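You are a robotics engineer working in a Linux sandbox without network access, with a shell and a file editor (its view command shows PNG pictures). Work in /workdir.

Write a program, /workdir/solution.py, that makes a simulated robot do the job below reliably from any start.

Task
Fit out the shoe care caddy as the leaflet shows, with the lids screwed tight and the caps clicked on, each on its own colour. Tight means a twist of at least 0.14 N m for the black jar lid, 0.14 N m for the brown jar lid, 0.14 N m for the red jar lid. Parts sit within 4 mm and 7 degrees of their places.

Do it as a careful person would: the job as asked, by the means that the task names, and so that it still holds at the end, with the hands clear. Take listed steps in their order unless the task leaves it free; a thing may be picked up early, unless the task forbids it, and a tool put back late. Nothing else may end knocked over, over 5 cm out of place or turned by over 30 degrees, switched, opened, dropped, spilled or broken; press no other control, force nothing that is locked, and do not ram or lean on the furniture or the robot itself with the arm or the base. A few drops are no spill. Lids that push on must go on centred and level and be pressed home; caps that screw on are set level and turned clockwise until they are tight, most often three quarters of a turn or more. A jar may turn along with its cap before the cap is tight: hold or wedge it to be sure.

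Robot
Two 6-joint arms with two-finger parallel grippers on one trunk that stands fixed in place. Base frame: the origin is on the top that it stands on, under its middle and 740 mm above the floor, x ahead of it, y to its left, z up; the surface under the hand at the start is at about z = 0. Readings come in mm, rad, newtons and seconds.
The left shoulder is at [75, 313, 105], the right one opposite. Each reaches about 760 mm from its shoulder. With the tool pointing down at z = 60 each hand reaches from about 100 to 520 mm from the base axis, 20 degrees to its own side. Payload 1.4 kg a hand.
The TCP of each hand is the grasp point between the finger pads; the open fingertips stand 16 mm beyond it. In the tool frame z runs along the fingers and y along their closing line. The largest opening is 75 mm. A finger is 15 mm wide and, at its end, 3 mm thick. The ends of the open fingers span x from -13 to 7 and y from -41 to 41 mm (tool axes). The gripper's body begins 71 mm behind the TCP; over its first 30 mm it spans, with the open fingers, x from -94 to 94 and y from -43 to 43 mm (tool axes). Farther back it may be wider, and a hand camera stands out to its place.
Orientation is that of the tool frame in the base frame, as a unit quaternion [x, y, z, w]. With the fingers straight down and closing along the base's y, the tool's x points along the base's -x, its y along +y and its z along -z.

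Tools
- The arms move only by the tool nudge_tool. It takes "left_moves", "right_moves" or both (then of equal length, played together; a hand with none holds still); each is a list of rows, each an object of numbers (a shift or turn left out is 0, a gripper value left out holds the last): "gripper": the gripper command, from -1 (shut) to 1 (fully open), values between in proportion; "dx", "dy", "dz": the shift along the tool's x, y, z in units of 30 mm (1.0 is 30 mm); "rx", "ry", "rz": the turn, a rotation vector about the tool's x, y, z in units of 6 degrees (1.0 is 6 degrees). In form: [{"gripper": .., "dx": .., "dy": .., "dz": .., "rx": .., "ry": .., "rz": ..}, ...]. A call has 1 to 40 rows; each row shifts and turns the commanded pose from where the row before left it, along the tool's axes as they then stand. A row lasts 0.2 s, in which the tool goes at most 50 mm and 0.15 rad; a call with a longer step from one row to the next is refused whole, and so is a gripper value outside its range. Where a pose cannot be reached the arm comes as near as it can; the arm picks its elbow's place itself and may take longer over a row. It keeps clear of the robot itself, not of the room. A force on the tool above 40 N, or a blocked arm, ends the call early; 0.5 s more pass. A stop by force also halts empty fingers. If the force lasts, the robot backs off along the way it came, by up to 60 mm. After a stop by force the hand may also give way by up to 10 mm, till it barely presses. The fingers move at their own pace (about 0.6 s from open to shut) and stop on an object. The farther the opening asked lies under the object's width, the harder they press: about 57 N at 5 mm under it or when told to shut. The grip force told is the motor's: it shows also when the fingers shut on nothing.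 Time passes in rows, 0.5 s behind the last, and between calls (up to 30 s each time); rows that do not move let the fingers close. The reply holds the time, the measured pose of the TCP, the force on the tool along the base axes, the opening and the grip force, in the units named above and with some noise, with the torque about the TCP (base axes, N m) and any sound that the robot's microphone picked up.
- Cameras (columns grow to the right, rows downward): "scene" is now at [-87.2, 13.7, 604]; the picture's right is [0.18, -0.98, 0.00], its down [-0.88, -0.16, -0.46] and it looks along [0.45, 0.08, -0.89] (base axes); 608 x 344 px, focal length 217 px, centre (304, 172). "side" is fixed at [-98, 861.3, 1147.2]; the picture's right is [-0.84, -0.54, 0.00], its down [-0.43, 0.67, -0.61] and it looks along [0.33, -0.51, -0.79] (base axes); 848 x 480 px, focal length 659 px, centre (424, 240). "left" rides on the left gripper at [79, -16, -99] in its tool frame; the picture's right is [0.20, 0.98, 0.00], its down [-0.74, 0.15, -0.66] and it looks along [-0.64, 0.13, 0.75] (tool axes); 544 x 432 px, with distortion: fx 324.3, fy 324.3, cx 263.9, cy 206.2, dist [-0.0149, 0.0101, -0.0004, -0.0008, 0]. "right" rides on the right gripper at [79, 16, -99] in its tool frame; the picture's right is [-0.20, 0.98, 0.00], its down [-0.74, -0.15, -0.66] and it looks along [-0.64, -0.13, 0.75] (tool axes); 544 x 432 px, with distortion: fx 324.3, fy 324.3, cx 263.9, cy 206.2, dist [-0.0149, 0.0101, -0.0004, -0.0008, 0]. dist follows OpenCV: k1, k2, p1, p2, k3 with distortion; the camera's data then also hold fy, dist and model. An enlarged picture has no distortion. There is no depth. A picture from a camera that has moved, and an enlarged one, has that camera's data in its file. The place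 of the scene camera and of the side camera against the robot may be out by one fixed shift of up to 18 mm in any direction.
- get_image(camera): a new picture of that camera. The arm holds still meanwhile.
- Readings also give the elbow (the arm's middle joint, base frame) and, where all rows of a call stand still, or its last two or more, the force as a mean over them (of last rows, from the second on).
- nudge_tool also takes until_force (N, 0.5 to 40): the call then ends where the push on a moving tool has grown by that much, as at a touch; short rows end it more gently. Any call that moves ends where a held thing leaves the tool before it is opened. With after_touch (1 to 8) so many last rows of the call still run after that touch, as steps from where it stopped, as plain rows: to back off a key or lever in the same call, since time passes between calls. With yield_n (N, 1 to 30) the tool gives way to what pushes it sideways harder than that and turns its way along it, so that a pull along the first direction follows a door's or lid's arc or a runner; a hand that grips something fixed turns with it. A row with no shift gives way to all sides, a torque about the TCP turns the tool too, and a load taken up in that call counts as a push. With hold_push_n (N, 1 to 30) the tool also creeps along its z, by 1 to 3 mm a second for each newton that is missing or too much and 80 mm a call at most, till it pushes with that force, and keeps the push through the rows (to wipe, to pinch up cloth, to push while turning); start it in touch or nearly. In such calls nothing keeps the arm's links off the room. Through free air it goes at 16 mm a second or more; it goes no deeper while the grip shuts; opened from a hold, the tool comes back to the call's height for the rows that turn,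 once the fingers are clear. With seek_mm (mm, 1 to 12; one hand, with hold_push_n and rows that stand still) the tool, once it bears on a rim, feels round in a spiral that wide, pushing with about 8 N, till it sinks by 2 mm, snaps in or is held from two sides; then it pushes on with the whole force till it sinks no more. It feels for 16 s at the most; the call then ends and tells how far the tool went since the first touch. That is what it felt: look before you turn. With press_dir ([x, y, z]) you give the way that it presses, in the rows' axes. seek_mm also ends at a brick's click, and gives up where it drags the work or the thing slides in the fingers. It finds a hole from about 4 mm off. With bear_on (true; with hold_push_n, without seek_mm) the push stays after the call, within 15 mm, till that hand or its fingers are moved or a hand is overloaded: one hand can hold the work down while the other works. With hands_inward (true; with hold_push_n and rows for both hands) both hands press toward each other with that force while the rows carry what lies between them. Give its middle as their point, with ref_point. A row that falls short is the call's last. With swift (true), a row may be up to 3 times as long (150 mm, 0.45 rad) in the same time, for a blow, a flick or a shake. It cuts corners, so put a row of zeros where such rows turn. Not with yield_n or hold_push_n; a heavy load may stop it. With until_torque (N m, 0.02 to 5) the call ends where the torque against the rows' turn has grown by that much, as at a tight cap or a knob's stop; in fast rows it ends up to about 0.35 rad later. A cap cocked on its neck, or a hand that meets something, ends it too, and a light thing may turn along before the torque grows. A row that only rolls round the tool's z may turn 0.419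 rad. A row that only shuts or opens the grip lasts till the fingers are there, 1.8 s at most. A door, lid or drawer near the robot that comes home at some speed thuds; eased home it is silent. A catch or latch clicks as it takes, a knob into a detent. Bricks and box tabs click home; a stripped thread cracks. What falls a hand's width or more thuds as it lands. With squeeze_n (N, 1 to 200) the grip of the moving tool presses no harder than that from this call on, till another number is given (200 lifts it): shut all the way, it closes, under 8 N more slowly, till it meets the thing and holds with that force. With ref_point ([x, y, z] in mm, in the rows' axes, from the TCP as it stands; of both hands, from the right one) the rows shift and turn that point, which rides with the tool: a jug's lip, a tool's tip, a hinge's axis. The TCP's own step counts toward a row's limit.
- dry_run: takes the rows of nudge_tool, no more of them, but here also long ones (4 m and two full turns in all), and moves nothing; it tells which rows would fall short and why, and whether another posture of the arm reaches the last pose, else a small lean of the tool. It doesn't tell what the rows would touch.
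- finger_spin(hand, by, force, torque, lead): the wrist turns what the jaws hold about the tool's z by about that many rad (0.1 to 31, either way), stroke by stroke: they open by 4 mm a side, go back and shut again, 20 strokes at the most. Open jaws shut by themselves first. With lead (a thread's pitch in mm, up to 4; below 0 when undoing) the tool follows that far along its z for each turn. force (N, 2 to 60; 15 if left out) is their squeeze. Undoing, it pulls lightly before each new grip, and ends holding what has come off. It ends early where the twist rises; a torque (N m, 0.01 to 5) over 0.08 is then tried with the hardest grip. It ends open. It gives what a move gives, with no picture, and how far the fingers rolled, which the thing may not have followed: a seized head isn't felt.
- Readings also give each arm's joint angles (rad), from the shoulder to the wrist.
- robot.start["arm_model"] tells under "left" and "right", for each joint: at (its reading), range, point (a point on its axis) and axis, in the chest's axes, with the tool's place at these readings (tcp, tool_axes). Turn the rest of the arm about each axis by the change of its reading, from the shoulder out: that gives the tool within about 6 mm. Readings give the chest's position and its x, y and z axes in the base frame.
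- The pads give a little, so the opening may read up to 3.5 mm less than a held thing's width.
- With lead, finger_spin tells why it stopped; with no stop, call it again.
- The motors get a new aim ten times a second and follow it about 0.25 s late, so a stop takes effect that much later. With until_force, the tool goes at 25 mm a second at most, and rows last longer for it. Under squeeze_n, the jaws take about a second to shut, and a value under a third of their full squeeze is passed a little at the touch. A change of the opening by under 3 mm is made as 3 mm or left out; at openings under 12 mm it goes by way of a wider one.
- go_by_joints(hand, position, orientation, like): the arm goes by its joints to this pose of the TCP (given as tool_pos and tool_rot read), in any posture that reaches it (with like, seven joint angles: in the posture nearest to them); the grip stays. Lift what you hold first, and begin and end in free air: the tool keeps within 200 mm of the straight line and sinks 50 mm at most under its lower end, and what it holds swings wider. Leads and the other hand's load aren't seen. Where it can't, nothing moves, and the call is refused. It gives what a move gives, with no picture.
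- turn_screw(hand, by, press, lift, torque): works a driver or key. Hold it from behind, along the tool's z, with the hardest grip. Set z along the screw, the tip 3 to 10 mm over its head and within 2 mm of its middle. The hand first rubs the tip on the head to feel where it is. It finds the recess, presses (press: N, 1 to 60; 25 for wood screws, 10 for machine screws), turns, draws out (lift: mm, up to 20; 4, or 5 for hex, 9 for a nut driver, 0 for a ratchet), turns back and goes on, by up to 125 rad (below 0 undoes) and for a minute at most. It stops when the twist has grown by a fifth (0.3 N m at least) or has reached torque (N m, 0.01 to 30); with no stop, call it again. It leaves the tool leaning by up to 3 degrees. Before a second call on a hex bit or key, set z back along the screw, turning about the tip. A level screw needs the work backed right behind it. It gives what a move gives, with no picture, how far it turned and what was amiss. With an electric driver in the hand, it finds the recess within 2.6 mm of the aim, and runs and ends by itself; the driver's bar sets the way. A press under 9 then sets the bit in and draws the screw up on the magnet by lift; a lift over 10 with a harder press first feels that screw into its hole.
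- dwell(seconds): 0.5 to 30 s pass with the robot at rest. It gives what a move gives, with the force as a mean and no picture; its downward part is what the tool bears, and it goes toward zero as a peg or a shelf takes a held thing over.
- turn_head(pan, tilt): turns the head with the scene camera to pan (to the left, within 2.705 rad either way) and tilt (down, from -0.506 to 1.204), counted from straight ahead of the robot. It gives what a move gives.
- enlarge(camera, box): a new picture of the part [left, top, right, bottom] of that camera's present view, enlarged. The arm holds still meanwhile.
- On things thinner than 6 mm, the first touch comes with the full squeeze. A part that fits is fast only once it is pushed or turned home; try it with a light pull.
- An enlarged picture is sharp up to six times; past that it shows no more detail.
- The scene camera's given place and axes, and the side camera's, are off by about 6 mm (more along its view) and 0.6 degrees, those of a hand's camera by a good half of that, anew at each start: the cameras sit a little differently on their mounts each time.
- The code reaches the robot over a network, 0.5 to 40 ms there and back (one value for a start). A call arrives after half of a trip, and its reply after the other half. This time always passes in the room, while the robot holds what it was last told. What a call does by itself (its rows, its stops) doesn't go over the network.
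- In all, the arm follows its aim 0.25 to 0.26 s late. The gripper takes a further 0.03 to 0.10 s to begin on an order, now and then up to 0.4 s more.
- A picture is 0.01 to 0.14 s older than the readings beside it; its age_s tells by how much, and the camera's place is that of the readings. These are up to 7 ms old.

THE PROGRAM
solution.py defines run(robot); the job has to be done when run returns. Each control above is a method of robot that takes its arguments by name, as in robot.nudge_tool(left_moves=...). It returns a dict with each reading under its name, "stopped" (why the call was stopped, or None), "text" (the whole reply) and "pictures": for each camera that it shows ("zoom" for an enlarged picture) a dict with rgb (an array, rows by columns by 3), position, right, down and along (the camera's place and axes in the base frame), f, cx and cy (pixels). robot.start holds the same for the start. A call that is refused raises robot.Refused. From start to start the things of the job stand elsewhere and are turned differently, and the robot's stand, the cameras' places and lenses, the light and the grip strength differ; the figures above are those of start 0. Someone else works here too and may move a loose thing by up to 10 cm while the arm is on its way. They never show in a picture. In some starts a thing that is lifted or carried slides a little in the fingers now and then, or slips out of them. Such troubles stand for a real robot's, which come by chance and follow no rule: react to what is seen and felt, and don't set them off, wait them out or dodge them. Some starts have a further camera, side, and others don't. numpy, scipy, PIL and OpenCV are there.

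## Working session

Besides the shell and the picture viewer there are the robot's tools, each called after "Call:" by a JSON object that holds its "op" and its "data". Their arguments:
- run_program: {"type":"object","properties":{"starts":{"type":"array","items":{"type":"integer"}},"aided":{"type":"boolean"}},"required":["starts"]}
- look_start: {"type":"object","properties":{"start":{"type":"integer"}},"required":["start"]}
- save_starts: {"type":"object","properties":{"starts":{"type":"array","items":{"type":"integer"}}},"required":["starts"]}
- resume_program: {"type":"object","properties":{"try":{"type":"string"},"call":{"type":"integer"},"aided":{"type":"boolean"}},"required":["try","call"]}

Start 0 reads:
clock: 0.0
left_tool_pos: [311.3, 552.8, 117.2]
left_tool_rot: [-0.001, 1.0, 0.005, 0.0]
left_force: [0.2, 0.1, -0.4]
left_moment: [0.01, 0.01, 0.01]
left_grip_width: 74.9
left_finger_force: 0.0
left_joint angles: [-0.705, 0.452, 0.0, 1.297, 1.384, 1.578, -0.703]
left_elbow: [163.0, 387.8, 342.0]
right_tool_pos: [399.5, -297.6, 130.7]
right_tool_rot: [0.003, 1.0, 0.001, 0.004]
right_force: [0.5, -0.2, 0.6]
right_moment: [-0.03, 0.02, -0.02]
right_grip_width: 74.9
right_finger_force: 0.0
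right_joint angles: [0.003, 0.433, 0.0, 1.272, 1.429, 1.569, 0.01]
right_elbow: [191.0, -299.1, 345.0]
chest position: [0.1, 0.1, 104.8]
chest axes: [[1.0, 0.0, 0.0], [0.0, 1.0, 0.0], [0.0, 0.0, 1.0]]
head pan, tilt: [0.185, 1.098]
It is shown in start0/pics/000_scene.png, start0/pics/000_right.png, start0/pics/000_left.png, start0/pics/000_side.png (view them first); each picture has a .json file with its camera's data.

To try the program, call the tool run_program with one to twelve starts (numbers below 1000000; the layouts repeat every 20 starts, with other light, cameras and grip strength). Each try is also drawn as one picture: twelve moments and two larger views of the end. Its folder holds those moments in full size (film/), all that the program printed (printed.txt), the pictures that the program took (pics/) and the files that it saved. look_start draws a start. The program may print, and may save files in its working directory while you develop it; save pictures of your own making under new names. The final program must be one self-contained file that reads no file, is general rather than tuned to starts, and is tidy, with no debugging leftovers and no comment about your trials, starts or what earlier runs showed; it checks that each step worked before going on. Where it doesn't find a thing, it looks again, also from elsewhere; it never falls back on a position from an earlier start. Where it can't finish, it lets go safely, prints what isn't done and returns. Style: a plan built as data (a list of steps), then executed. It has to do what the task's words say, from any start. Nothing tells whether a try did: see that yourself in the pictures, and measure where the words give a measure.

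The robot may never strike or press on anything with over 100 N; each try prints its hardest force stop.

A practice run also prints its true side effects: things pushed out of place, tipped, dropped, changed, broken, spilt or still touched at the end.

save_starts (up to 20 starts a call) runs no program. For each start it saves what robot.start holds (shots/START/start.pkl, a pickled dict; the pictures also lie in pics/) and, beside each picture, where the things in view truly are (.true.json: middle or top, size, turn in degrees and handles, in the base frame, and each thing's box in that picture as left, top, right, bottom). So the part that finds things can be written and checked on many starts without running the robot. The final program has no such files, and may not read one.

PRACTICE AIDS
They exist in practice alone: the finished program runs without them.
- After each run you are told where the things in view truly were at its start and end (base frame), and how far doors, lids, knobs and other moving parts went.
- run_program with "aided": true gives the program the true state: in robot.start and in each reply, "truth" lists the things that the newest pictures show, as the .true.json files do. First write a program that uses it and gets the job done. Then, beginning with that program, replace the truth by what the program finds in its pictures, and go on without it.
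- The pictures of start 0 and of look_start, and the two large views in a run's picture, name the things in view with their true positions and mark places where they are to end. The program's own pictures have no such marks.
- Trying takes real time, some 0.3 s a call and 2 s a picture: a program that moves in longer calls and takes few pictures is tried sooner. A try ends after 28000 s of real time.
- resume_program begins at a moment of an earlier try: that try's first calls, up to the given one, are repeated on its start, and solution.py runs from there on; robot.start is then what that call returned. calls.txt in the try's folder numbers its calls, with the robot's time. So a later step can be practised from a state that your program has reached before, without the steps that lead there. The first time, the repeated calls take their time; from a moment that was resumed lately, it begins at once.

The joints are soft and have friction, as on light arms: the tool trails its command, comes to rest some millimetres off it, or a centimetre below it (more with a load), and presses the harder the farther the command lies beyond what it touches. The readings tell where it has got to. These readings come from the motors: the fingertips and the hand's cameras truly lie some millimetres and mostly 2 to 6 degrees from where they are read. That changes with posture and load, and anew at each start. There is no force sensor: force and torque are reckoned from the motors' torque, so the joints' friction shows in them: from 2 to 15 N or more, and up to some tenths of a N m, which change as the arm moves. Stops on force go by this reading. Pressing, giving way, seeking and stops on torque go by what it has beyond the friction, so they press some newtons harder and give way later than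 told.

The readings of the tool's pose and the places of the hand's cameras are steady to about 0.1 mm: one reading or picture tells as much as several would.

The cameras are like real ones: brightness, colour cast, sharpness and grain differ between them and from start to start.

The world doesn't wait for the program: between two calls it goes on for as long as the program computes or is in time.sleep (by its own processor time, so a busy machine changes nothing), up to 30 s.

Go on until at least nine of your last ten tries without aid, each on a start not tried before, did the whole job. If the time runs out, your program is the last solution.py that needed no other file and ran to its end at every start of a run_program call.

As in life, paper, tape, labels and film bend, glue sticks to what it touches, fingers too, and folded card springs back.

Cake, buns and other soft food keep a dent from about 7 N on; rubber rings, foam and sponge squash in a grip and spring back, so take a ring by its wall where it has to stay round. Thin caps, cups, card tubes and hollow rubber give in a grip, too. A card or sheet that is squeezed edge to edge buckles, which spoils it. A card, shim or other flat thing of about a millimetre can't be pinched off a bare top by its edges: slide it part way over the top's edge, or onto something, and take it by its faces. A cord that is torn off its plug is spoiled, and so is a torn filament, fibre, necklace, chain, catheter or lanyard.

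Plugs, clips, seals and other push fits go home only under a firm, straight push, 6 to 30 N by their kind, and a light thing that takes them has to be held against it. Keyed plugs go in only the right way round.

```bash
cd /workdir; ls -laR . | head -60; nproc; free -g; python3 -V; python3 -c "import cv2, scipy, numpy; print(cv2.__version__, scipy.__version__, numpy.__version__)"
```

```text
.:
total 16
drwxr-xr-x  4 agent agent 4096 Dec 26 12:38 .
drwxr-xr-x 22 root  root  4096 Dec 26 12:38 ..
drwxr-xr-x  2 agent agent 4096 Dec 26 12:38 pics
drwxr-xr-x  3 agent agent 4096 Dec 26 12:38 start0

./pics:
total 8
drwxr-xr-x 2 agent agent 4096 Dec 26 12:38 .
drwxr-xr-x 4 agent agent 4096 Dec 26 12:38 ..

./start0:
total 12
drwxr-xr-x 3 agent agent 4096 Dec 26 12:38 .
drwxr-xr-x 4 agent agent 4096 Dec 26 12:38 ..
drwxr-xr-x 2 agent agent 4096 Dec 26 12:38 pics

./start0/pics:
total 1600
drwxr-xr-x 2 agent agent   4096 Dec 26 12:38 .
drwxr-xr-x 3 agent agent   4096 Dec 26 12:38 ..
-rw-r--r-- 1 agent agent    274 Jan  1  1970 000_left.json
-rw-r--r-- 1 agent agent 320531 Jan  1  1970 000_left.png
-rw-r--r-- 1 agent agent    275 Jan  1  1970 000_right.json
-rw-r--r-- 1 agent agent 312406 Jan  1  1970 000_right.png
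-rw-r--r-- 1 agent agent    192 Jan  1  1970 000_scene.json
-rw-r--r-- 1 agent agent 323982 Jan  1  1970 000_scene.png
-rw-r--r-- 1 agent agent    197 Jan  1  1970 000_side.json
-rw-r--r-- 1 agent agent 643946 Jan  1  1970 000_side.png
2
               total        used        free      shared  buff/cache   available
Mem:               3           0           3           0           0           3
Swap:              0           0           0
Python 3.13.15
4.12.0 1.16.1 2.3.5
```

View /workdir/start0/pics/000_scene.png

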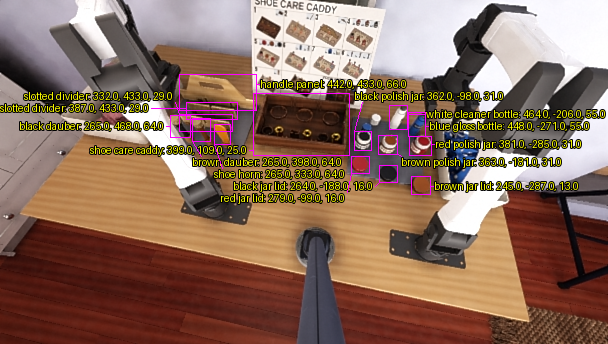

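View /workdir/start0/pics/000_side.png

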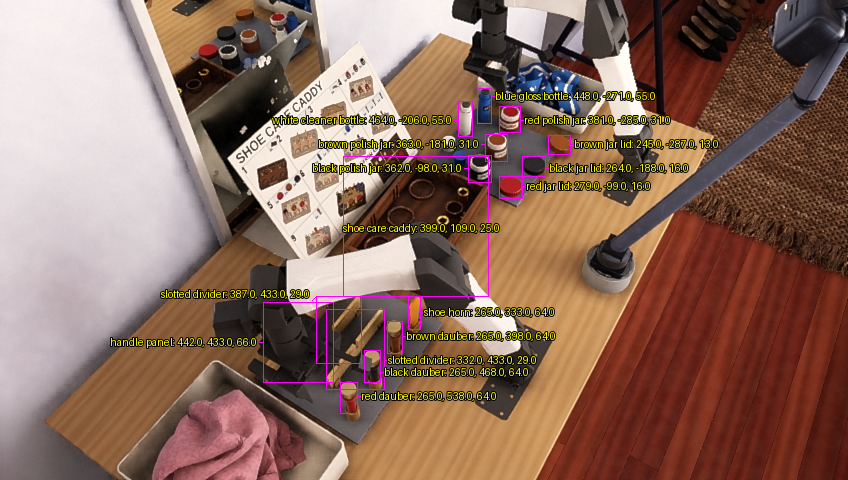

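View /workdir/start0/pics/000_left.png

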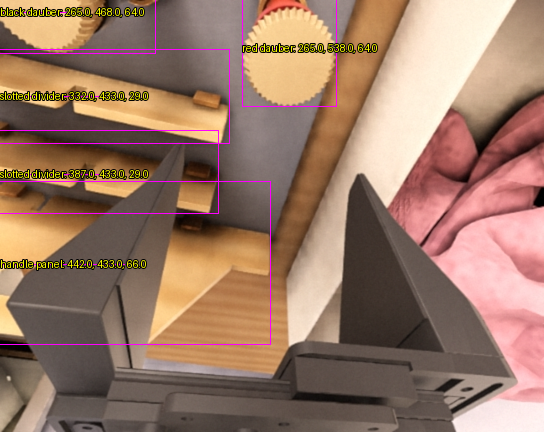

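View /workdir/start0/pics/000_right.png

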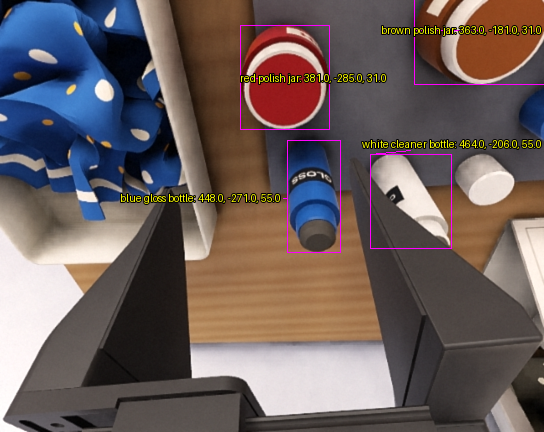

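Call:
{"op": "save_starts", "data": {"starts": [0,1,2,3,4,5,6,7,8,9,10,11,12,13,14,15,16,17,18,19]}}

```text
shots/0: start.pkl, pics/000_scene.true.json, pics/000_right.true.json, pics/000_left.true.json, pics/000_side.true.json
shots/1: start.pkl, pics/000_scene.true.json, pics/000_right.true.json, pics/000_left.true.json, pics/000_side.true.json
shots/2: start.pkl, pics/000_scene.true.json, pics/000_right.true.json, pics/000_left.true.json, pics/000_side.true.json
shots/3: start.pkl, pics/000_scene.true.json, pics/000_right.true.json, pics/000_left.true.json, pics/000_side.true.json
shots/4: start.pkl, pics/000_scene.true.json, pics/000_right.true.json, pics/000_left.true.json, pics/000_side.true.json
shots/5: start.pkl, pics/000_scene.true.json, pics/000_right.true.json, pics/000_left.true.json, pics/000_side.true.json
start 6: the simulator could not run this start; take another
shots/7: start.pkl, pics/000_scene.true.json, pics/000_right.true.json, pics/000_left.true.json, pics/000_side.true.json
shots/8: start.pkl, pics/000_scene.true.json, pics/000_right.true.json, pics/000_left.true.json, pics/000_side.true.json
shots/9: start.pkl, pics/000_scene.true.json, pics/000_right.true.json, pics/000_left.true.json, pics/000_side.true.json
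shots/10: start.pkl, pics/000_scene.true.json, pics/000_right.true.json, pics/000_left.true.json, pics/000_side.true.json
shots/11: start.pkl, pics/000_scene.true.json, pics/000_right.true.json, pics/000_left.true.json, pics/000_side.true.json
shots/12: start.pkl, pics/000_scene.true.json, pics/000_right.true.json, pics/000_left.true.json, pics/000_side.true.json
shots/13: start.pkl, pics/000_scene.true.json, pics/000_right.true.json, pics/000_left.true.json, pics/000_side.true.json
shots/14: start.pkl, pics/000_scene.true.json, pics/000_right.true.json, pics/000_left.true.json, pics/000_side.true.json
shots/15: start.pkl, pics/000_scene.true.json, pics/000_right.true.json, pics/000_left.true.json, pics/000_side.true.json
shots/16: start.pkl, pics/000_scene.true.json, pics/000_right.true.json, pics/000_left.true.json, pics/000_side.true.json
shots/17: start.pkl, pics/000_scene.true.json, pics/000_right.true.json, pics/000_left.true.json, pics/000_side.true.json
shots/18: start.pkl, pics/000_scene.true.json, pics/000_right.true.json, pics/000_left.true.json, pics/000_side.true.json
shots/19: start.pkl, pics/000_scene.true.json, pics/000_right.true.json, pics/000_left.true.json, pics/000_side.true.json
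```

```bash
cd /workdir; cat start0/pics/*.json; ls -R shots | head -40
```

```text
{"position": [233.0, 533.8, 217.2], "right": [-0.2044, 0.9789, 0.0099], "down": [0.7377, 0.1474, 0.6589], "along": [0.6435, 0.142, -0.7522], "f": 324.3, "cx": 263.9, "cy": 206.2, "fy": 324.3, "dist": [-0.0149, 0.0101, -0.0004, -0.0008, 0], "model": "radial", "age_s": 0.032}{"position": [320.0, -280.7, 229.1], "right": [0.2093, 0.9779, 0.0045], "down": [0.7324, -0.1598, 0.662], "along": [0.648, -0.1354, -0.7496], "f": 324.3, "cx": 263.9, "cy": 206.2, "fy": 324.3, "dist": [-0.0149, 0.0101, -0.0004, -0.0008, 0], "model": "radial", "age_s": 0.025}{"position": [-87.2, 13.7, 604.0], "right": [0.1846, -0.9828, 0.0], "down": [-0.8752, -0.1644, -0.455], "along": [0.4472, 0.084, -0.8905], "f": 217.3, "cx": 304.0, "cy": 172.0, "age_s": 0.035}{"position": [-98.0, 861.3, 1147.2], "right": [-0.8438, -0.5367, 0.0], "down": [-0.4254, 0.6688, -0.6097], "along": [0.3272, -0.5144, -0.7926], "f": 659.4, "cx": 424.0, "cy": 240.0, "age_s": 0.111}shots:
0
1
10
11
12
13
14
15
16
17
18
19
2
3
4
5
7
8
9

shots/0:
pics
start.pkl

shots/0/pics:
000_left.json
000_left.png
000_left.true.json
000_right.json
000_right.png
000_right.true.json
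000_scene.json
000_scene.png
000_scene.true.json
000_side.json
000_side.png
000_side.true.json

shots/1:
```

```bash
cd /workdir; cat shots/0/pics/000_side.true.json; echo; cat shots/0/pics/000_scene.true.json; python3 -c "
import pickle
s=pickle.load(open('shots/0/start.pkl','rb'))
for k,v in s.items():
    if k=='pictures':
        for c,p in v.items(): print(c,{a:(b.shape if a=='rgb' else b) for a,b in p.items()})
    else: print(k,':',v)
"
```

```text
{"time_s": 0.0, "things": [{"name": "shoe care caddy", "centre": [399.0, 109.0, 25.0], "size": [300.0, 190.0, 50.0], "yaw": 93.0, "tilt": 0, "foot_top_z": [0.0, 50.0], "box": [343, 156, 488, 296]}, {"name": "slotted divider", "centre": [387.0, 433.0, 29.0], "size": [172.0, 6.0, 42.0], "yaw": -90.0, "tilt": 0, "foot_top_z": [8.0, 50.0], "box": [316, 296, 361, 363]}, {"name": "slotted divider", "centre": [332.0, 433.0, 29.0], "size": [172.0, 6.0, 42.0], "yaw": -90.0, "tilt": 0, "foot_top_z": [8.0, 50.0], "box": [326, 309, 384, 389]}, {"name": "handle panel", "centre": [442.0, 433.0, 66.0], "size": [282.0, 6.0, 116.0], "yaw": -90.0, "tilt": 0, "foot_top_z": [8.0, 124.0], "box": [263, 302, 333, 382]}, {"name": "black dauber", "centre": [265.0, 468.0, 64.0], "size": [27.0, 27.0, 112.0], "yaw": -90.0, "tilt": 0, "foot_top_z": [8.0, 120.0], "box": [364, 350, 380, 382]}, {"name": "brown dauber", "centre": [265.0, 398.0, 64.0], "size": [27.0, 27.0, 112.0], "yaw": -90.0, "tilt": 0, "foot_top_z": [8.0, 120.0], "box": [387, 321, 402, 353]}, {"name": "red dauber", "centre": [265.0, 538.0, 64.0], "size": [27.0, 27.0, 112.0], "yaw": -90.0, "tilt": 0, "foot_top_z": [8.0, 120.0], "box": [340, 382, 357, 413]}, {"name": "shoe horn", "centre": [265.0, 333.0, 64.0], "size": [36.0, 4.0, 112.0], "yaw": -90.0, "tilt": 0, "foot_top_z": [8.0,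 120.0], "box": [408, 296, 420, 329]}, {"name": "black polish jar", "centre": [362.0, -98.0, 31.0], "size": [50.0, 50.0, 46.0], "yaw": -90.0, "tilt": 0, "foot_top_z": [8.0, 54.0], "box": [468, 155, 491, 182]}, {"name": "brown polish jar", "centre": [363.0, -181.0, 31.0], "size": [50.0, 50.0, 46.0], "yaw": -90.0, "tilt": 0, "foot_top_z": [8.0, 54.0], "box": [485, 134, 507, 161]}, {"name": "red polish jar", "centre": [381.0, -285.0, 31.0], "size": [50.0, 50.0, 46.0], "yaw": -166.0, "tilt": 0, "foot_top_z": [8.0, 54.0], "box": [499, 106, 520, 132]}, {"name": "white cleaner bottle", "centre": [464.0, -206.0, 55.0], "size": [30.0, 30.0, 94.0], "yaw": 8.0, "tilt": 0, "foot_top_z": [8.0, 102.0], "box": [458, 101, 472, 136]}, {"name": "blue gloss bottle", "centre": [448.0, -271.0, 55.0], "size": [30.0, 30.0, 94.0], "yaw": -90.0, "tilt": 0, "foot_top_z": [8.0, 102.0], "box": [477, 88, 491, 123]}, {"name": "black jar lid", "centre": [264.0, -188.0, 16.0], "size": [52.0, 52.0, 15.0], "yaw": -77.0, "tilt": 0, "foot_top_z": [8.0, 23.0], "box": [522, 156, 545, 176]}, {"name": "brown jar lid", "centre": [245.0, -287.0, 13.0], "size": [52.0, 52.0, 15.0], "yaw": -87.0, "tilt": 14, "foot_top_z": [-2.0, 29.0], "box": [548, 135, 570, 154]}, {"name": "red jar lid", "centre": [279.0, -99.0, 16.0], "size": [52.0, 52.0, 15.0], "yaw": -90.0, "tilt": 0, "foot_top_z": [8.0, 23.0], "box": [499, 176, 522, 198]}]}
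{"time_s": 0.0, "things": [{"name": "shoe care caddy", "centre": [399.0, 109.0, 25.0], "size": [300.0, 190.0, 50.0], "yaw": 93.0, "tilt": 0, "foot_top_z": [0.0, 50.0], "box": [253, 93, 349, 155]}, {"name": "slotted divider", "centre": [387.0, 433.0, 29.0], "size": [172.0, 6.0, 42.0], "yaw": -90.0, "tilt": 0, "foot_top_z": [8.0, 50.0], "box": [186, 102, 237, 119]}, {"name": "slotted divider", "centre": [332.0, 433.0, 29.0], "size": [172.0, 6.0, 42.0], "yaw": -90.0, "tilt": 0, "foot_top_z": [8.0, 50.0], "box": [179, 114, 232, 131]}, {"name": "handle panel", "centre": [442.0, 433.0, 66.0], "size": [282.0, 6.0, 116.0], "yaw": -90.0, "tilt": 0, "foot_top_z": [8.0, 124.0], "box": [179, 74, 256, 110]}, {"name": "black dauber", "centre": [265.0, 468.0, 64.0], "size": [27.0, 27.0, 112.0], "yaw": -90.0, "tilt": 0, "foot_top_z": [8.0, 120.0], "box": [170, 115, 190, 137]}, {"name": "brown dauber", "centre": [265.0, 398.0, 64.0], "size": [27.0, 27.0, 112.0], "yaw": -90.0, "tilt": 0, "foot_top_z": [8.0, 120.0], "box": [192, 118, 210, 141]}, {"name": "red dauber", "centre": [265.0, 538.0, 64.0], "size": [27.0, 27.0, 112.0], "yaw": -90.0, "tilt": 0, "foot_top_z": [8.0, 120.0]}, {"name": "shoe horn", "centre": [265.0, 333.0, 64.0], "size": [36.0, 4.0, 112.0], "yaw": -90.0, "tilt": 0, "foot_top_z": [8.0, 120.0], "box": [214, 124, 230, 144]}, {"name": "black polish jar", "centre": [362.0, -98.0, 31.0], "size": [50.0, 50.0, 46.0], "yaw": -90.0, "tilt": 0, "foot_top_z": [8.0, 54.0], "box": [354, 131, 371, 150]}, {"name": "brown polish jar", "centre": [363.0, -181.0, 31.0], "size": [50.0, 50.0, 46.0], "yaw": -90.0, "tilt": 0, "foot_top_z": [8.0, 54.0], "box": [378, 135, 397, 154]}, {"name": "red polish jar", "centre": [381.0, -285.0, 31.0], "size": [50.0, 50.0, 46.0], "yaw": -166.0, "tilt": 0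, "foot_top_z": [8.0, 54.0], "box": [409, 136, 431, 155]}, {"name": "white cleaner bottle", "centre": [464.0, -206.0, 55.0], "size": [30.0, 30.0, 94.0], "yaw": 8.0, "tilt": 0, "foot_top_z": [8.0, 102.0], "box": [389, 105, 407, 129]}, {"name": "blue gloss bottle", "centre": [448.0, -271.0, 55.0], "size": [30.0, 30.0, 94.0], "yaw": -90.0, "tilt": 0, "foot_top_z": [8.0, 102.0], "box": [408, 112, 425, 136]}, {"name": "black jar lid", "centre": [264.0, -188.0, 16.0], "size": [52.0, 52.0, 15.0], "yaw": -77.0, "tilt": 0, "foot_top_z": [8.0, 23.0], "box": [379, 165, 397, 182]}, {"name": "brown jar lid", "centre": [245.0, -287.0, 13.0], "size": [52.0, 52.0, 15.0], "yaw": -87.0, "tilt": 14, "foot_top_z": [-2.0, 29.0], "box": [411, 176, 430, 194]}, {"name": "red jar lid", "centre": [279.0, -99.0, 16.0], "size": [52.0, 52.0, 15.0], "yaw": -90.0, "tilt": 0, "foot_top_z": [8.0, 23.0], "box": [351, 156, 369, 173]}]}stopped : None
text : clock: 0.0
left_tool_pos: [311.3, 552.8, 117.2]
left_tool_rot: [-0.001, 1.0, 0.005, 0.0]
left_force: [0.2, 0.1, -0.4]
left_moment: [0.01, 0.01, 0.01]
left_grip_width: 74.9
left_finger_force: 0.0
left_joint angles: [-0.705, 0.452, 0.0, 1.297, 1.384, 1.578, -0.703]
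left_elbow: [163.0, 387.8, 342.0]
right_tool_pos: [399.5, -297.6, 130.7]
right_tool_rot: [0.003, 1.0, 0.001, 0.004]
right_force: [0.5, -0.2, 0.6]
right_moment: [-0.03, 0.02, -0.02]
right_grip_width: 74.9
right_finger_force: 0.0
right_joint angles: [0.003, 0.433, 0.0, 1.272, 1.429, 1.569, 0.01]
right_elbow: [191.0, -299.1, 345.0]
chest position: [0.1, 0.1, 104.8]
chest axes: [[1.0, 0.0, 0.0], [0.0, 1.0, 0.0], [0.0, 0.0, 1.0]]
head pan, tilt: [0.185, 1.098]
clock : 0.0
left_tool_pos : [311.3, 552.8, 117.2]
left_tool_rot : [-0.001, 1.0, 0.005, 0.0]
left_force : [0.2, 0.1, -0.4]
left_moment : [0.01, 0.01, 0.01]
left_grip_width : 74.9
left_finger_force : 0.0
left_joint angles : [-0.705, 0.452, 0.0, 1.297, 1.384, 1.578, -0.703]
left_elbow : [163.0, 387.8, 342.0]
right_tool_pos : [399.5, -297.6, 130.7]
right_tool_rot : [0.003, 1.0, 0.001, 0.004]
right_force : [0.5, -0.2, 0.6]
right_moment : [-0.03, 0.02, -0.02]
right_grip_width : 74.9
right_finger_force : 0.0
right_joint angles : [0.003, 0.433, 0.0, 1.272, 1.429, 1.569, 0.01]
right_elbow : [191.0, -299.1, 345.0]
chest position : [0.1, 0.1, 104.8]
chest axes : [[1.0, 0.0, 0.0], [0.0, 1.0, 0.0], [0.0, 0.0, 1.0]]
head pan, tilt : [0.185, 1.098]
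scene {'position': array([-87.2,  13.7, 604. ]), 'right': array([ 0.1846, -0.9828,  0.    ]), 'down': array([-0.8752, -0.1644, -0.455 ]), 'along': array([ 0.4472,  0.084 , -0.8905]), 'f': 217.3, 'cx': 304.0, 'cy': 172.0, 'age_s': 0.035, 'rgb': (344, 608, 3)}
right {'position': array([ 320. , -280.7,  229.1]), 'right': array([0.2093, 0.9779, 0.0045]), 'down': array([ 0.7324, -0.1598,  0.662 ]), 'along': array([ 0.648 , -0.1354, -0.7496]), 'f': 324.3, 'cx': 263.9, 'cy': 206.2, 'fy': 324.3, 'dist': array([-0.0149,  0.0101, -0.0004, -0.0008,  0.    ]), 'model': 'radial', 'age_s': 0.025, 'rgb': (432, 544, 3)}
left {'position': array([233. , 533.8, 217.2]), 'right': array([-0.2044,  0.9789,  0.0099]), 'down': array([0.7377, 0.1474, 0.6589]), 'along': array([ 0.6435,  0.142 , -0.7522]), 'f': 324.3, 'cx': 263.9, 'cy': 206.2, 'fy': 324.3, 'dist': array([-0.0149,  0.0101, -0.0004, -0.0008,  0.    ]), 'model': 'radial', 'age_s': 0.032, 'rgb': (432, 544, 3)}
side {'position': array([ -98. ,  861.3, 1147.2]), 'right': array([-0.8438, -0.5367,  0.    ]), 'down': array([-0.4254,  0.6688, -0.6097]), 'along': array([ 0.3272, -0.5144, -0.7926]), 'f': 659.4, 'cx': 424.0, 'cy': 240.0, 'age_s': 0.111, 'rgb': (480, 848, 3)}
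arm_model : {'left': {'at': [-0.70494, 0.45291, 0.0, 1.29765, 1.38405, 1.57813, -0.70354], 'range': [[-2.58309, 3.01942], [-1.53589, 2.05949], [0.0, 0.0], [0.03491, 3.05433], [-1.53589, 1.53589], [0.03491, 3.10669], [-2.05949, 2.05949]], 'point': [[60.0, 300.0, -40.9], [75.2, 312.9, 0.0], [75.2, 312.9, 0.0], [163.2, 387.8, 237.4], [355.0, 550.9, 252.7], [385.5, 576.9, 178.9], [355.4, 551.7, 143.4]], 'axis': [[0.0, 0.0, -1.0], [-0.648, 0.7617, 0.0], [0.0, 0.0, 0.0], [-0.648, 0.7617, 0.0], [-0.648, 0.7617, 0.0], [0.7617, 0.648, 0.007], [-0.0006, -0.0101, 0.9999]], 'slides': [False, False, False, False, False, False, False], 'tcp': [311.5, 552.9, 12.3], 'tool_axes': [[-1.0, -0.0014, -0.0006], [-0.0014, 0.9999, 0.0101], [0.0006, 0.0101, -0.9999]]}, 'right': {'at': [0.00436, 0.43337, 0.0, 1.27165, 1.4289, 1.56835, 0.01117], 'range': [[-2.58309, 3.01942], [-1.53589, 2.05949], [0.0, 0.0], [0.03491, 3.05433], [-1.53589, 1.53589], [0.03491, 3.10669], [-2.05949, 2.05949]], 'point': [[60.0, -300.0, -40.9], [80.0, -299.9, 0.0], [80.0, -299.9, 0.0], [190.9, -299.4, 239.6], [441.7, -298.3, 266.3], [481.8, -298.2, 192.6], [442.5, -298.3, 157.0]], 'axis': [[0.0, 0.0, 1.0], [-0.0043, 1.0, 0.0], [0.0, 0.0, 0.0], [-0.0043, 1.0, 0.0], [-0.0043, 1.0, 0.0], [-1.0, -0.0043, -0.0075], [0.0075, 0.0025, -1.0]], 'slides': [False, False, False, False, False, False, False], 'tcp': [399.5, -297.6, 25.7], 'tool_axes': [[-1.0, 0.0069, -0.0075], [0.0069, 1.0, 0.0026], [0.0075, 0.0025, -1.0]]}}
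```

```bash
cd /workdir; python3 -c "
import cv2,numpy as np,os
ims=[]
for i in range(20):
    p=f'shots/{i}/pics/000_scene.png'
    im=cv2.imread(p) if os.path.exists(p) else np.zeros((344,608,3),np.uint8)
    print(i,im.shape)
    im=cv2.resize(im,(608,344))
    cv2.putText(im,str(i),(5,330),0,1,(0,255,0),2)
    ims.append(im)
for k in range(2):
    a=ims[k*10:k*10+10]+[np.zeros_like(ims[0])]*2
    cv2.imwrite(f'pics/m{k}.png',np.vstack([np.hstack(a[r*3:r*3+3]) for r in range(4)]))
"
```

```text
0 (344, 608, 3)
1 (344, 608, 3)
2 (344, 608, 3)
3 (344, 608, 3)
4 (344, 608, 3)
5 (344, 608, 3)
6 (344, 608, 3)
7 (344, 608, 3)
8 (344, 608, 3)
9 (344, 608, 3)
10 (344, 608, 3)
11 (344, 608, 3)
12 (344, 608, 3)
13 (344, 608, 3)
14 (344, 608, 3)
15 (344, 608, 3)
16 (344, 608, 3)
17 (344, 608, 3)
18 (344, 608, 3)
19 (344, 608, 3)
```

View /workdir/pics/m0.png

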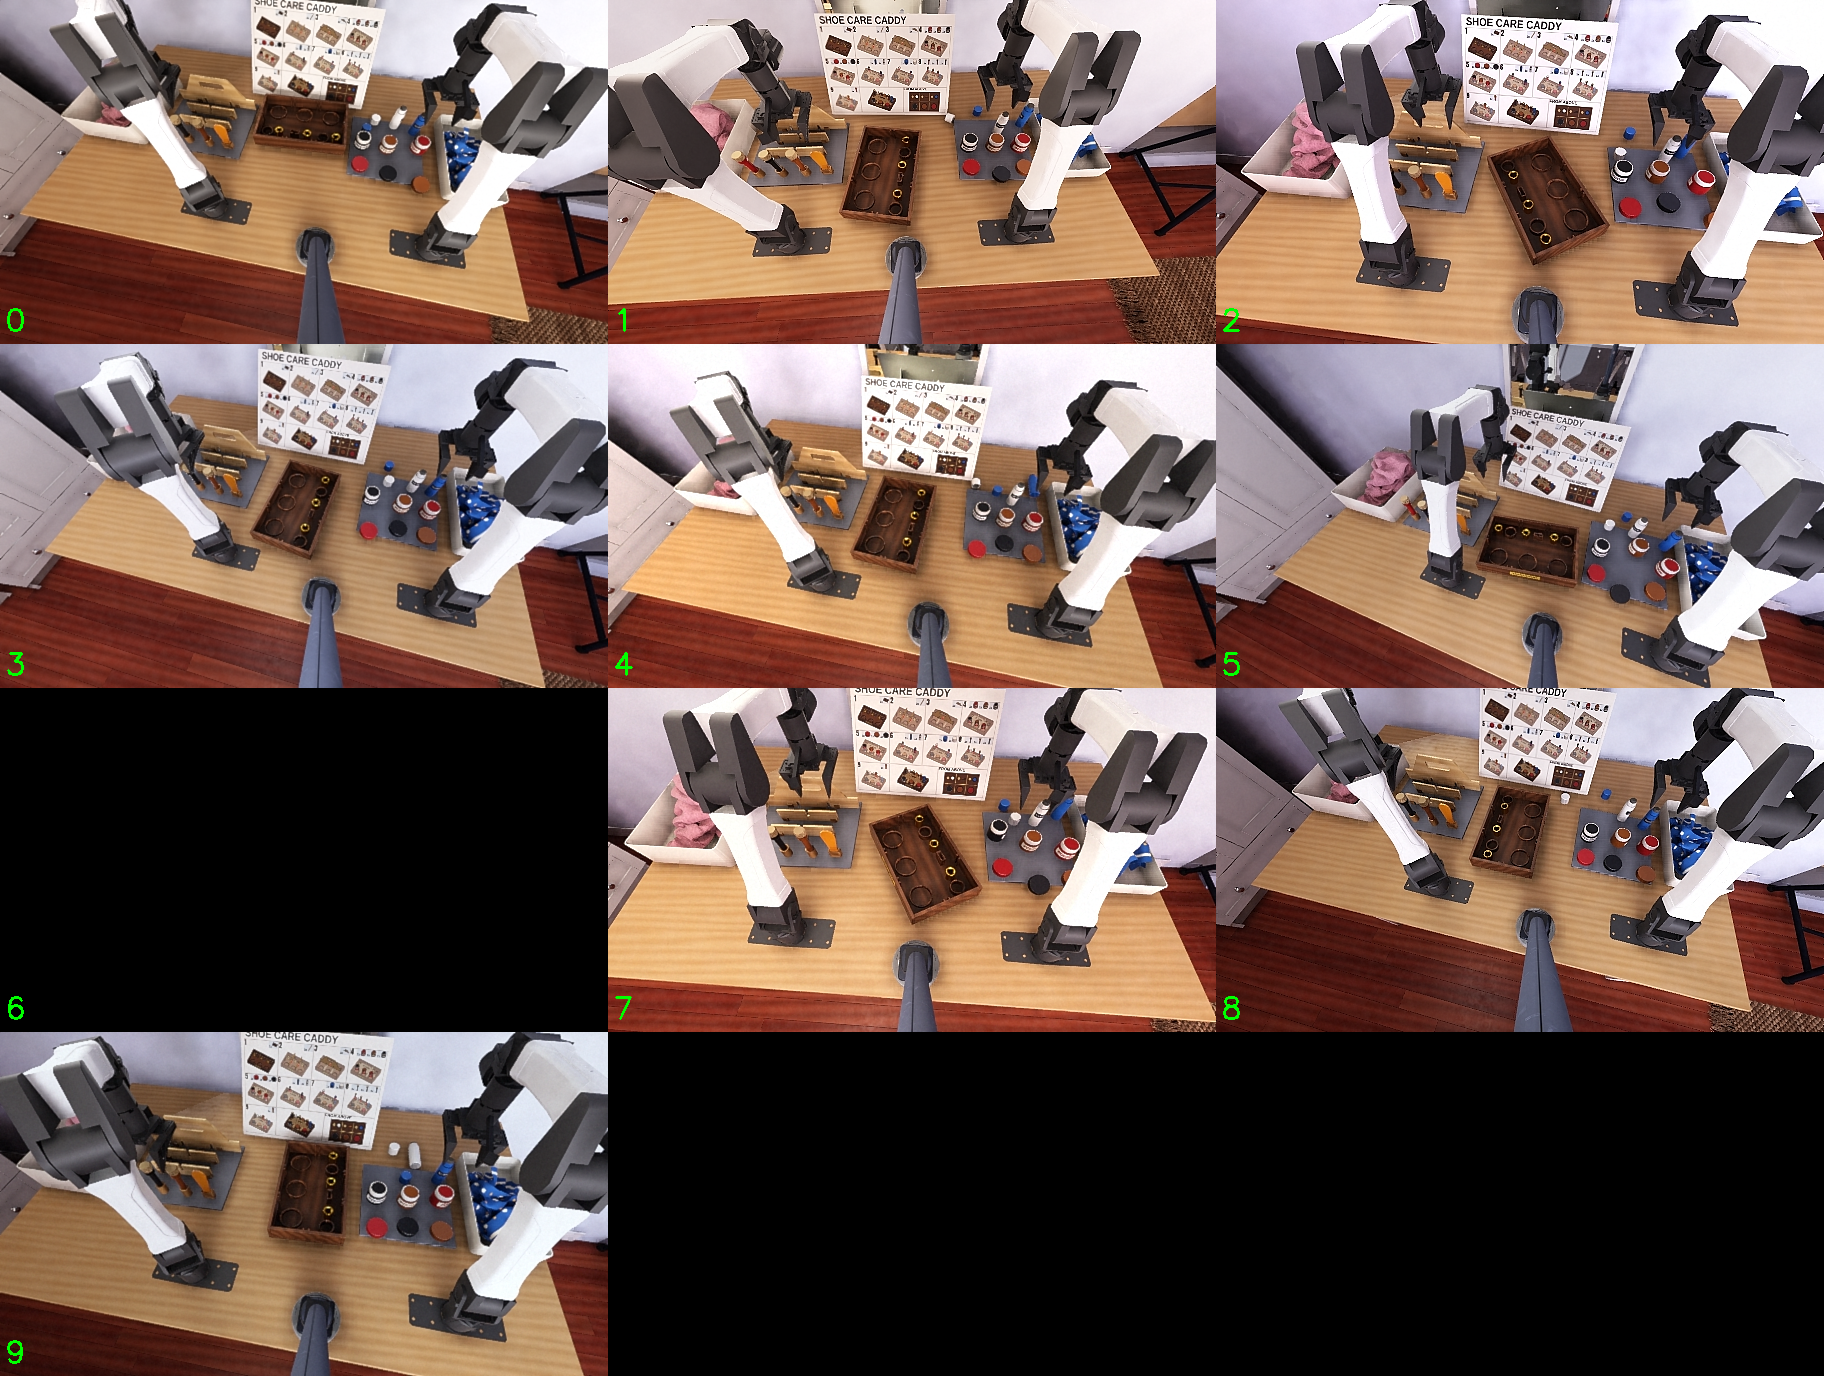

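View /workdir/pics/m1.png

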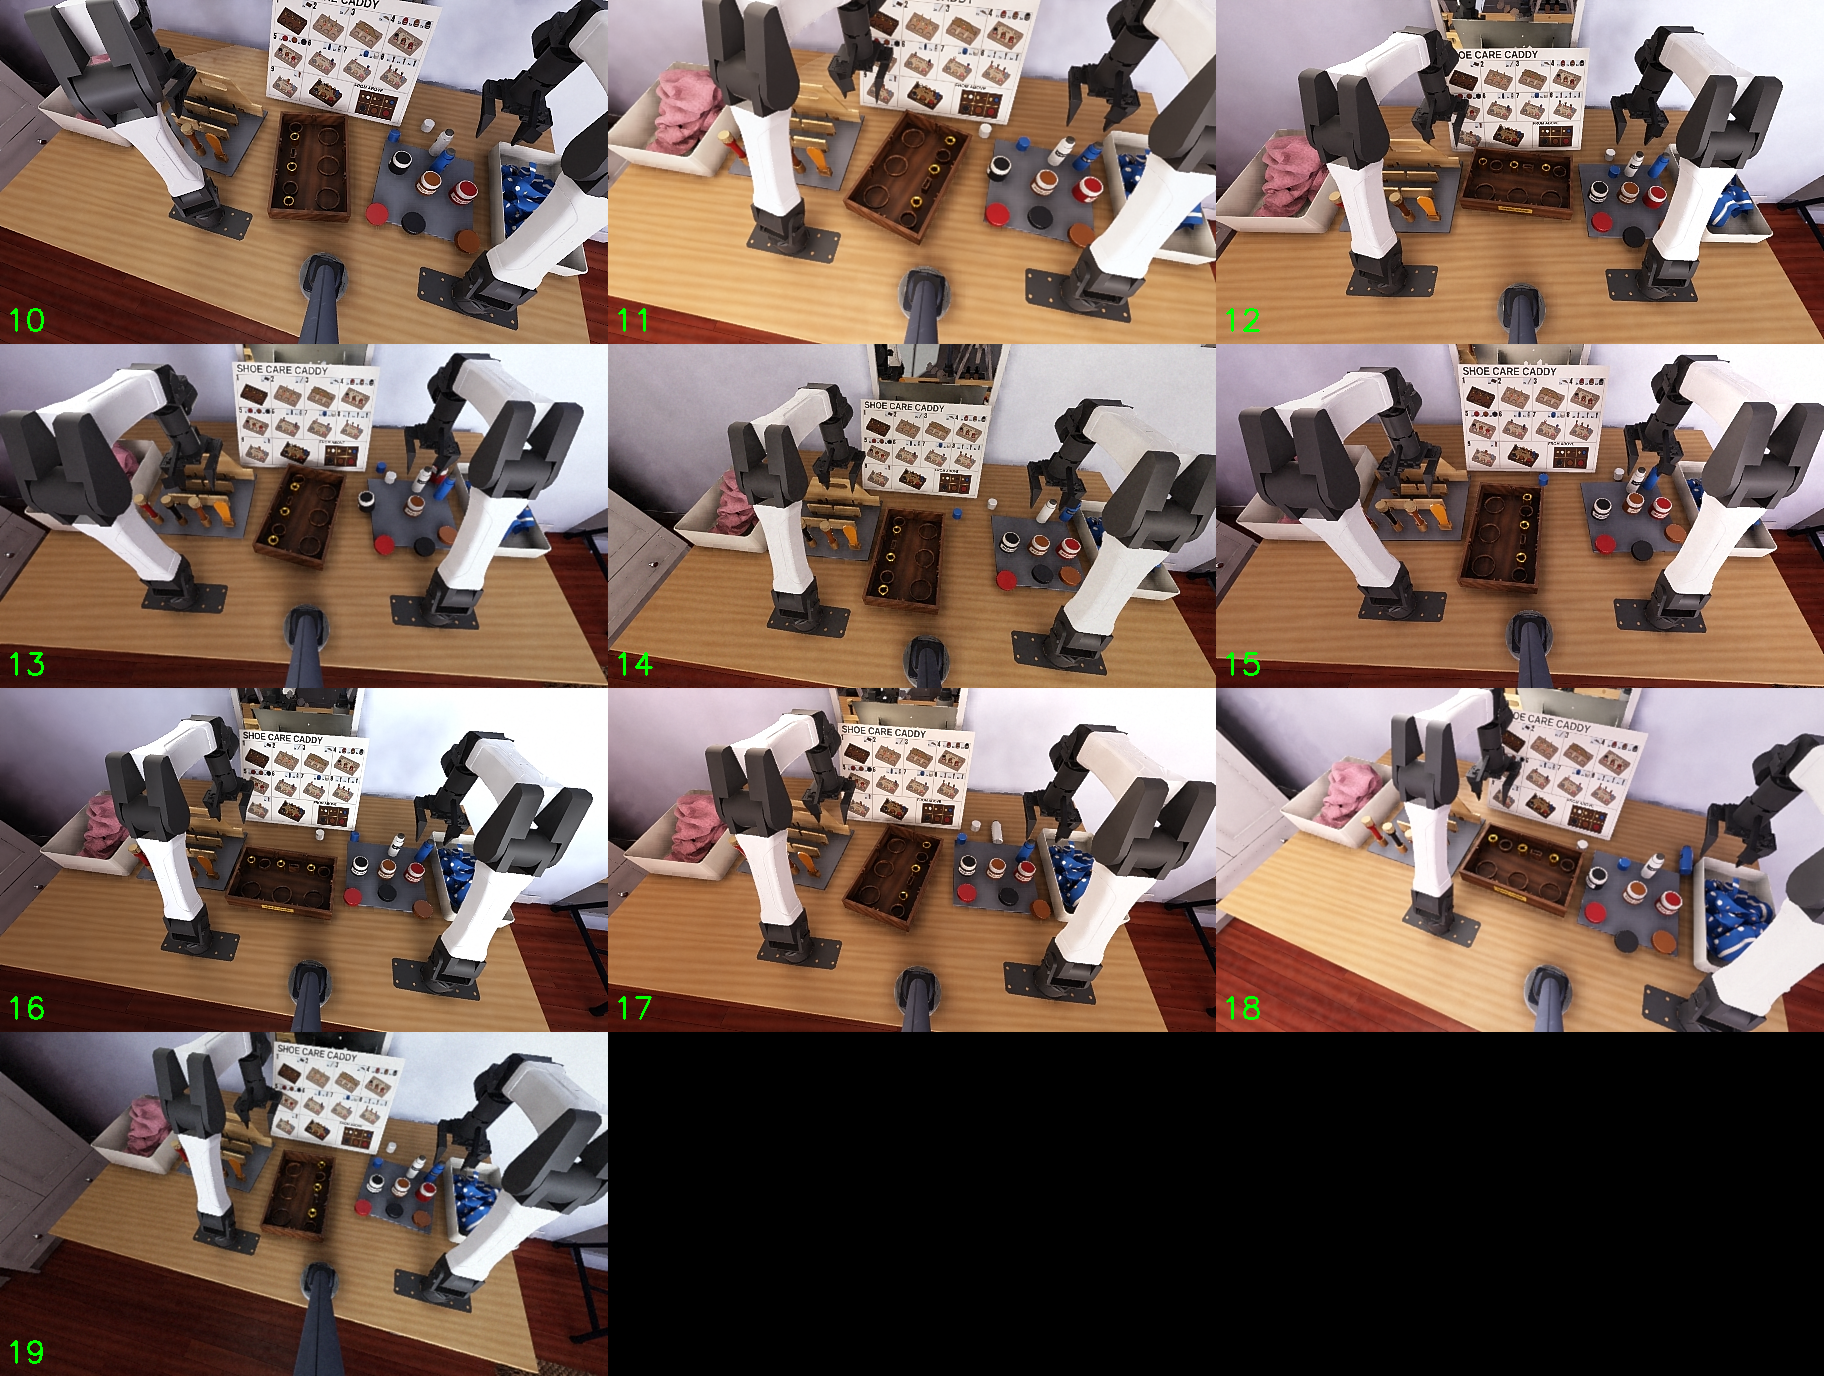

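```bash
cd /workdir; cat > tab.py <<'E'
import json,glob,os,pickle
names=[]
T={}
for i in range(20):
    d={}
    for f in sorted(glob.glob(f'shots/{i}/pics/*.true.json')):
        for t in json.load(open(f))['things']:
            key=(t['name'],tuple(t['centre']))
            d[key]=t
    T[i]=d
    for k in d:
        if k[0] not in names: names.append(k[0])
for n in names:
    print(n)
    for i in T:
        for k,t in T[i].items():
            if k[0]==n: print('  ',i,t['centre'],t['size'],t['yaw'],t['tilt'],t['foot_top_z'],{a:b for a,b in t.items() if a not in('name','centre','size','yaw','tilt','foot_top_z','box')} or '')
E
python3 tab.py | cut -c1-90 | awk '{printf "%s\n",$0}' | sed 's/\.0//g' > tab.txt; grep -v '^  ' tab.txt; sed -n 1,21p tab.txt; grep -A19 'handle panel' tab.txt;  grep -A19 'white cleaner' tab.txt; grep -A19 'blue gloss' tab.txt
```

```text
shoe care caddy
slotted divider
handle panel
black dauber
brown dauber
red dauber
shoe horn
black polish jar
brown polish jar
red polish jar
white cleaner bottle
blue gloss bottle
black jar lid
brown jar lid
red jar lid
shoe care caddy
   0 [399, 109, 25] [300, 190, 50] 93 0 [0, 50] 
   1 [251, 55, 25] [300, 190, 50] 170 0 [0, 50] 
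   2 [279, 7, 25] [300, 190, 50] 29 0 [0, 50] 
   3 [259, 124, 25] [300, 190, 50] 173 0 [0, 50] 
   4 [281, 137, 25] [300, 190, 50] 176 0 [0, 50] 
   5 [225, 103, 25] [300, 190, 50] -82 0 [0, 50] 
   7 [272, 1, 25] [300, 190, 50] -152 0 [0, 50] 
   8 [295, 131, 25] [300, 190, 50] 0 0 [0, 50] 
   9 [330, 59, 25] [300, 190, 50] -177 0 [0, 50] 
   10 [265, 105, 25] [300, 190, 50] 14 0 [0, 50] 
   11 [269, 74, 25] [300, 190, 50] 163 0 [0, 50] 
   12 [330, 9, 25] [300, 190, 50] -96 0 [0, 50] 
   13 [312, 24, 25] [300, 190, 50] -13 0 [0, 50] 
   14 [259, 71, 25] [300, 190, 50] -1 0 [0, 50] 
   15 [253, 68, 25] [300, 190, 50] 177 0 [0, 50] 
   16 [268, 111, 25] [300, 190, 50] -91 0 [0, 50] 
   17 [306, 92, 25] [300, 190, 50] 166 0 [0, 50] 
   18 [279, 155, 25] [300, 190, 50] -92 0 [0, 50] 
   19 [259, 116, 25] [300, 190, 50] -176 0 [0, 50] 
slotted divider
handle panel
   0 [442, 433, 66] [282, 6, 116] -90 0 [8, 124] 
   1 [442, 333, 66] [282, 6, 116] -90 0 [8, 124] 
   2 [431, 334, 66] [282, 6, 116] -92 0 [8, 124] 
   3 [434, 438, 66] [282, 6, 116] -91 0 [8, 124] 
   4 [442, 433, 66] [282, 6, 116] -90 0 [8, 124] 
   5 [392, 433, 66] [282, 6, 116] -90 0 [8, 124] 
   7 [449, 343, 66] [282, 6, 116] -88 0 [8, 124] 
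   8 [442, 433, 66] [282, 6, 116] -90 0 [8, 124] 
   9 [441, 443, 66] [282, 6, 116] -89 0 [8, 124] 
   10 [393, 431, 66] [282, 6, 116] -92 0 [8, 124] 
   11 [406, 386, 66] [282, 6, 116] -89 0 [8, 124] 
   12 [392, 333, 66] [282, 6, 116] -90 0 [8, 124] 
   13 [442, 333, 66] [282, 6, 116] -90 0 [8, 124] 
   14 [445, 340, 66] [282, 6, 116] -89 0 [8, 124] 
   15 [445, 342, 66] [282, 6, 116] -88 0 [8, 124] 
   16 [432, 432, 66] [282, 6, 116] -91 0 [8, 124] 
   17 [458, 415, 66] [282, 6, 116] -96 0 [8, 124] 
   18 [392, 483, 66] [282, 6, 116] -90 0 [8, 124] 
   19 [449, 421, 66] [282, 6, 116] -94 0 [8, 124] 
white cleaner bottle
   0 [464, -206, 55] [30, 30, 94] 8 0 [8, 102] 
   1 [397, -324, 55] [30, 30, 94] -115 0 [8, 102] 
   2 [432, -325, 55] [30, 30, 94] -90 0 [8, 102] 
   3 [421, -229, 55] [30, 30, 94] -93 0 [8, 102] 
   4 [432, -225, 55] [30, 30, 94] -90 0 [8, 102] 
   5 [400, -216, 55] [30, 30, 94] -128 0 [8, 102] 
   7 [431, -333, 55] [30, 30, 94] -90 0 [8, 102] 
   8 [433, -219, 55] [30, 30, 94] -35 0 [8, 102] 
   9 [516, -228, 15] [30, 30, 94] 92 90 [-3, 32] 
   10 [409, -206, 55] [30, 30, 94] 118 0 [8, 102] 
   11 [373, -273, 55] [30, 30, 94] -94 0 [8, 102] 
   12 [378, -323, 55] [30, 30, 94] -90 0 [8, 102] 
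   13 [432, -325, 55] [30, 30, 94] -90 0 [8, 102] 
   14 [448, -342, 55] [30, 30, 94] 85 0 [8, 102] 
   15 [427, -305, 55] [30, 30, 94] -87 0 [8, 102] 
   16 [432, -225, 55] [30, 30, 94] -90 0 [8, 102] 
   17 [514, -216, 15] [30, 30, 94] 90 90 [-6, 36] 
   18 [382, -175, 55] [30, 30, 94] -90 0 [8, 102] 
   19 [436, -236, 55] [30, 30, 94] -97 0 [8, 102] 
blue gloss bottle
   0 [448, -271, 55] [30, 30, 94] -90 0 [8, 102] 
   1 [430, -414, 55] [30, 30, 94] 160 0 [8, 102] 
   2 [455, -373, 55] [30, 30, 94] 114 0 [8, 102] 
   3 [417, -289, 55] [30, 30, 94] -93 0 [8, 102] 
   4 [521, -307, 15] [30, 30, 94] 89 90 [-6, 36] 
   5 [381, -313, 55] [30, 30, 94] 130 0 [8, 102] 
   7 [460, -406, 55] [30, 30, 94] 26 0 [8, 102] 
   8 [412, -287, 55] [30, 30, 94] -91 0 [8, 102] 
   9 [427, -287, 55] [30, 30, 94] -89 0 [8, 102] 
   10 [351, -212, 55] [30, 30, 94] -1 0 [8, 102] 
   11 [368, -332, 55] [30, 30, 94] -94 0 [8, 102] 
   12 [374, -394, 55] [30, 30, 94] 24 0 [8, 102] 
   13 [404, -386, 55] [30, 30, 94] 79 0 [8, 102] 
   14 [470, -423, 47] [30, 30, 94] -92 0 [0, 94] 
   15 [443, -358, 55] [30, 30, 94] 122 0 [8, 102] 
   16 [421, -311, 55] [30, 30, 94] 66 0 [8, 102] 
   17 [406, -281, 55] [30, 30, 94] 33 0 [8, 102] 
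   18 [469, -277, 15] [30, 30, 94] 88 90 [-6, 36] 
   19 [429, -295, 55] [30, 30, 94] -97 0 [8, 102] 
```

```bash
cd /workdir; cat > solution.py <<'E'
import numpy as np, cv2
def save(n,r,k='zoom'):
    cv2.imwrite(n,r['pictures'][k]['rgb'][:,:,::-1])
def run(robot):
    print([a for a in dir(robot) if not a.startswith('_')])
    r=robot.enlarge(camera='scene',box=[200,10,350,125]); save('leaf.png',r); print(r['text']); print({k:v for k,v in r['pictures']['zoom'].items() if k!='rgb'}, r['pictures']['zoom']['rgb'].shape)
    for i,b in enumerate([[205,20,280,70],[275,20,350,70],[205,55,280,120],[275,55,350,120],[220,120,330,230]]):
        r=robot.enlarge(camera='scene',box=b); save(f'leaf{i}.png',r)
        print(r['pictures']['zoom']['rgb'].shape, r['pictures']['zoom']['f'], r['clock'] if 'clock' in r else None)
E
```

```text
(no output)
```

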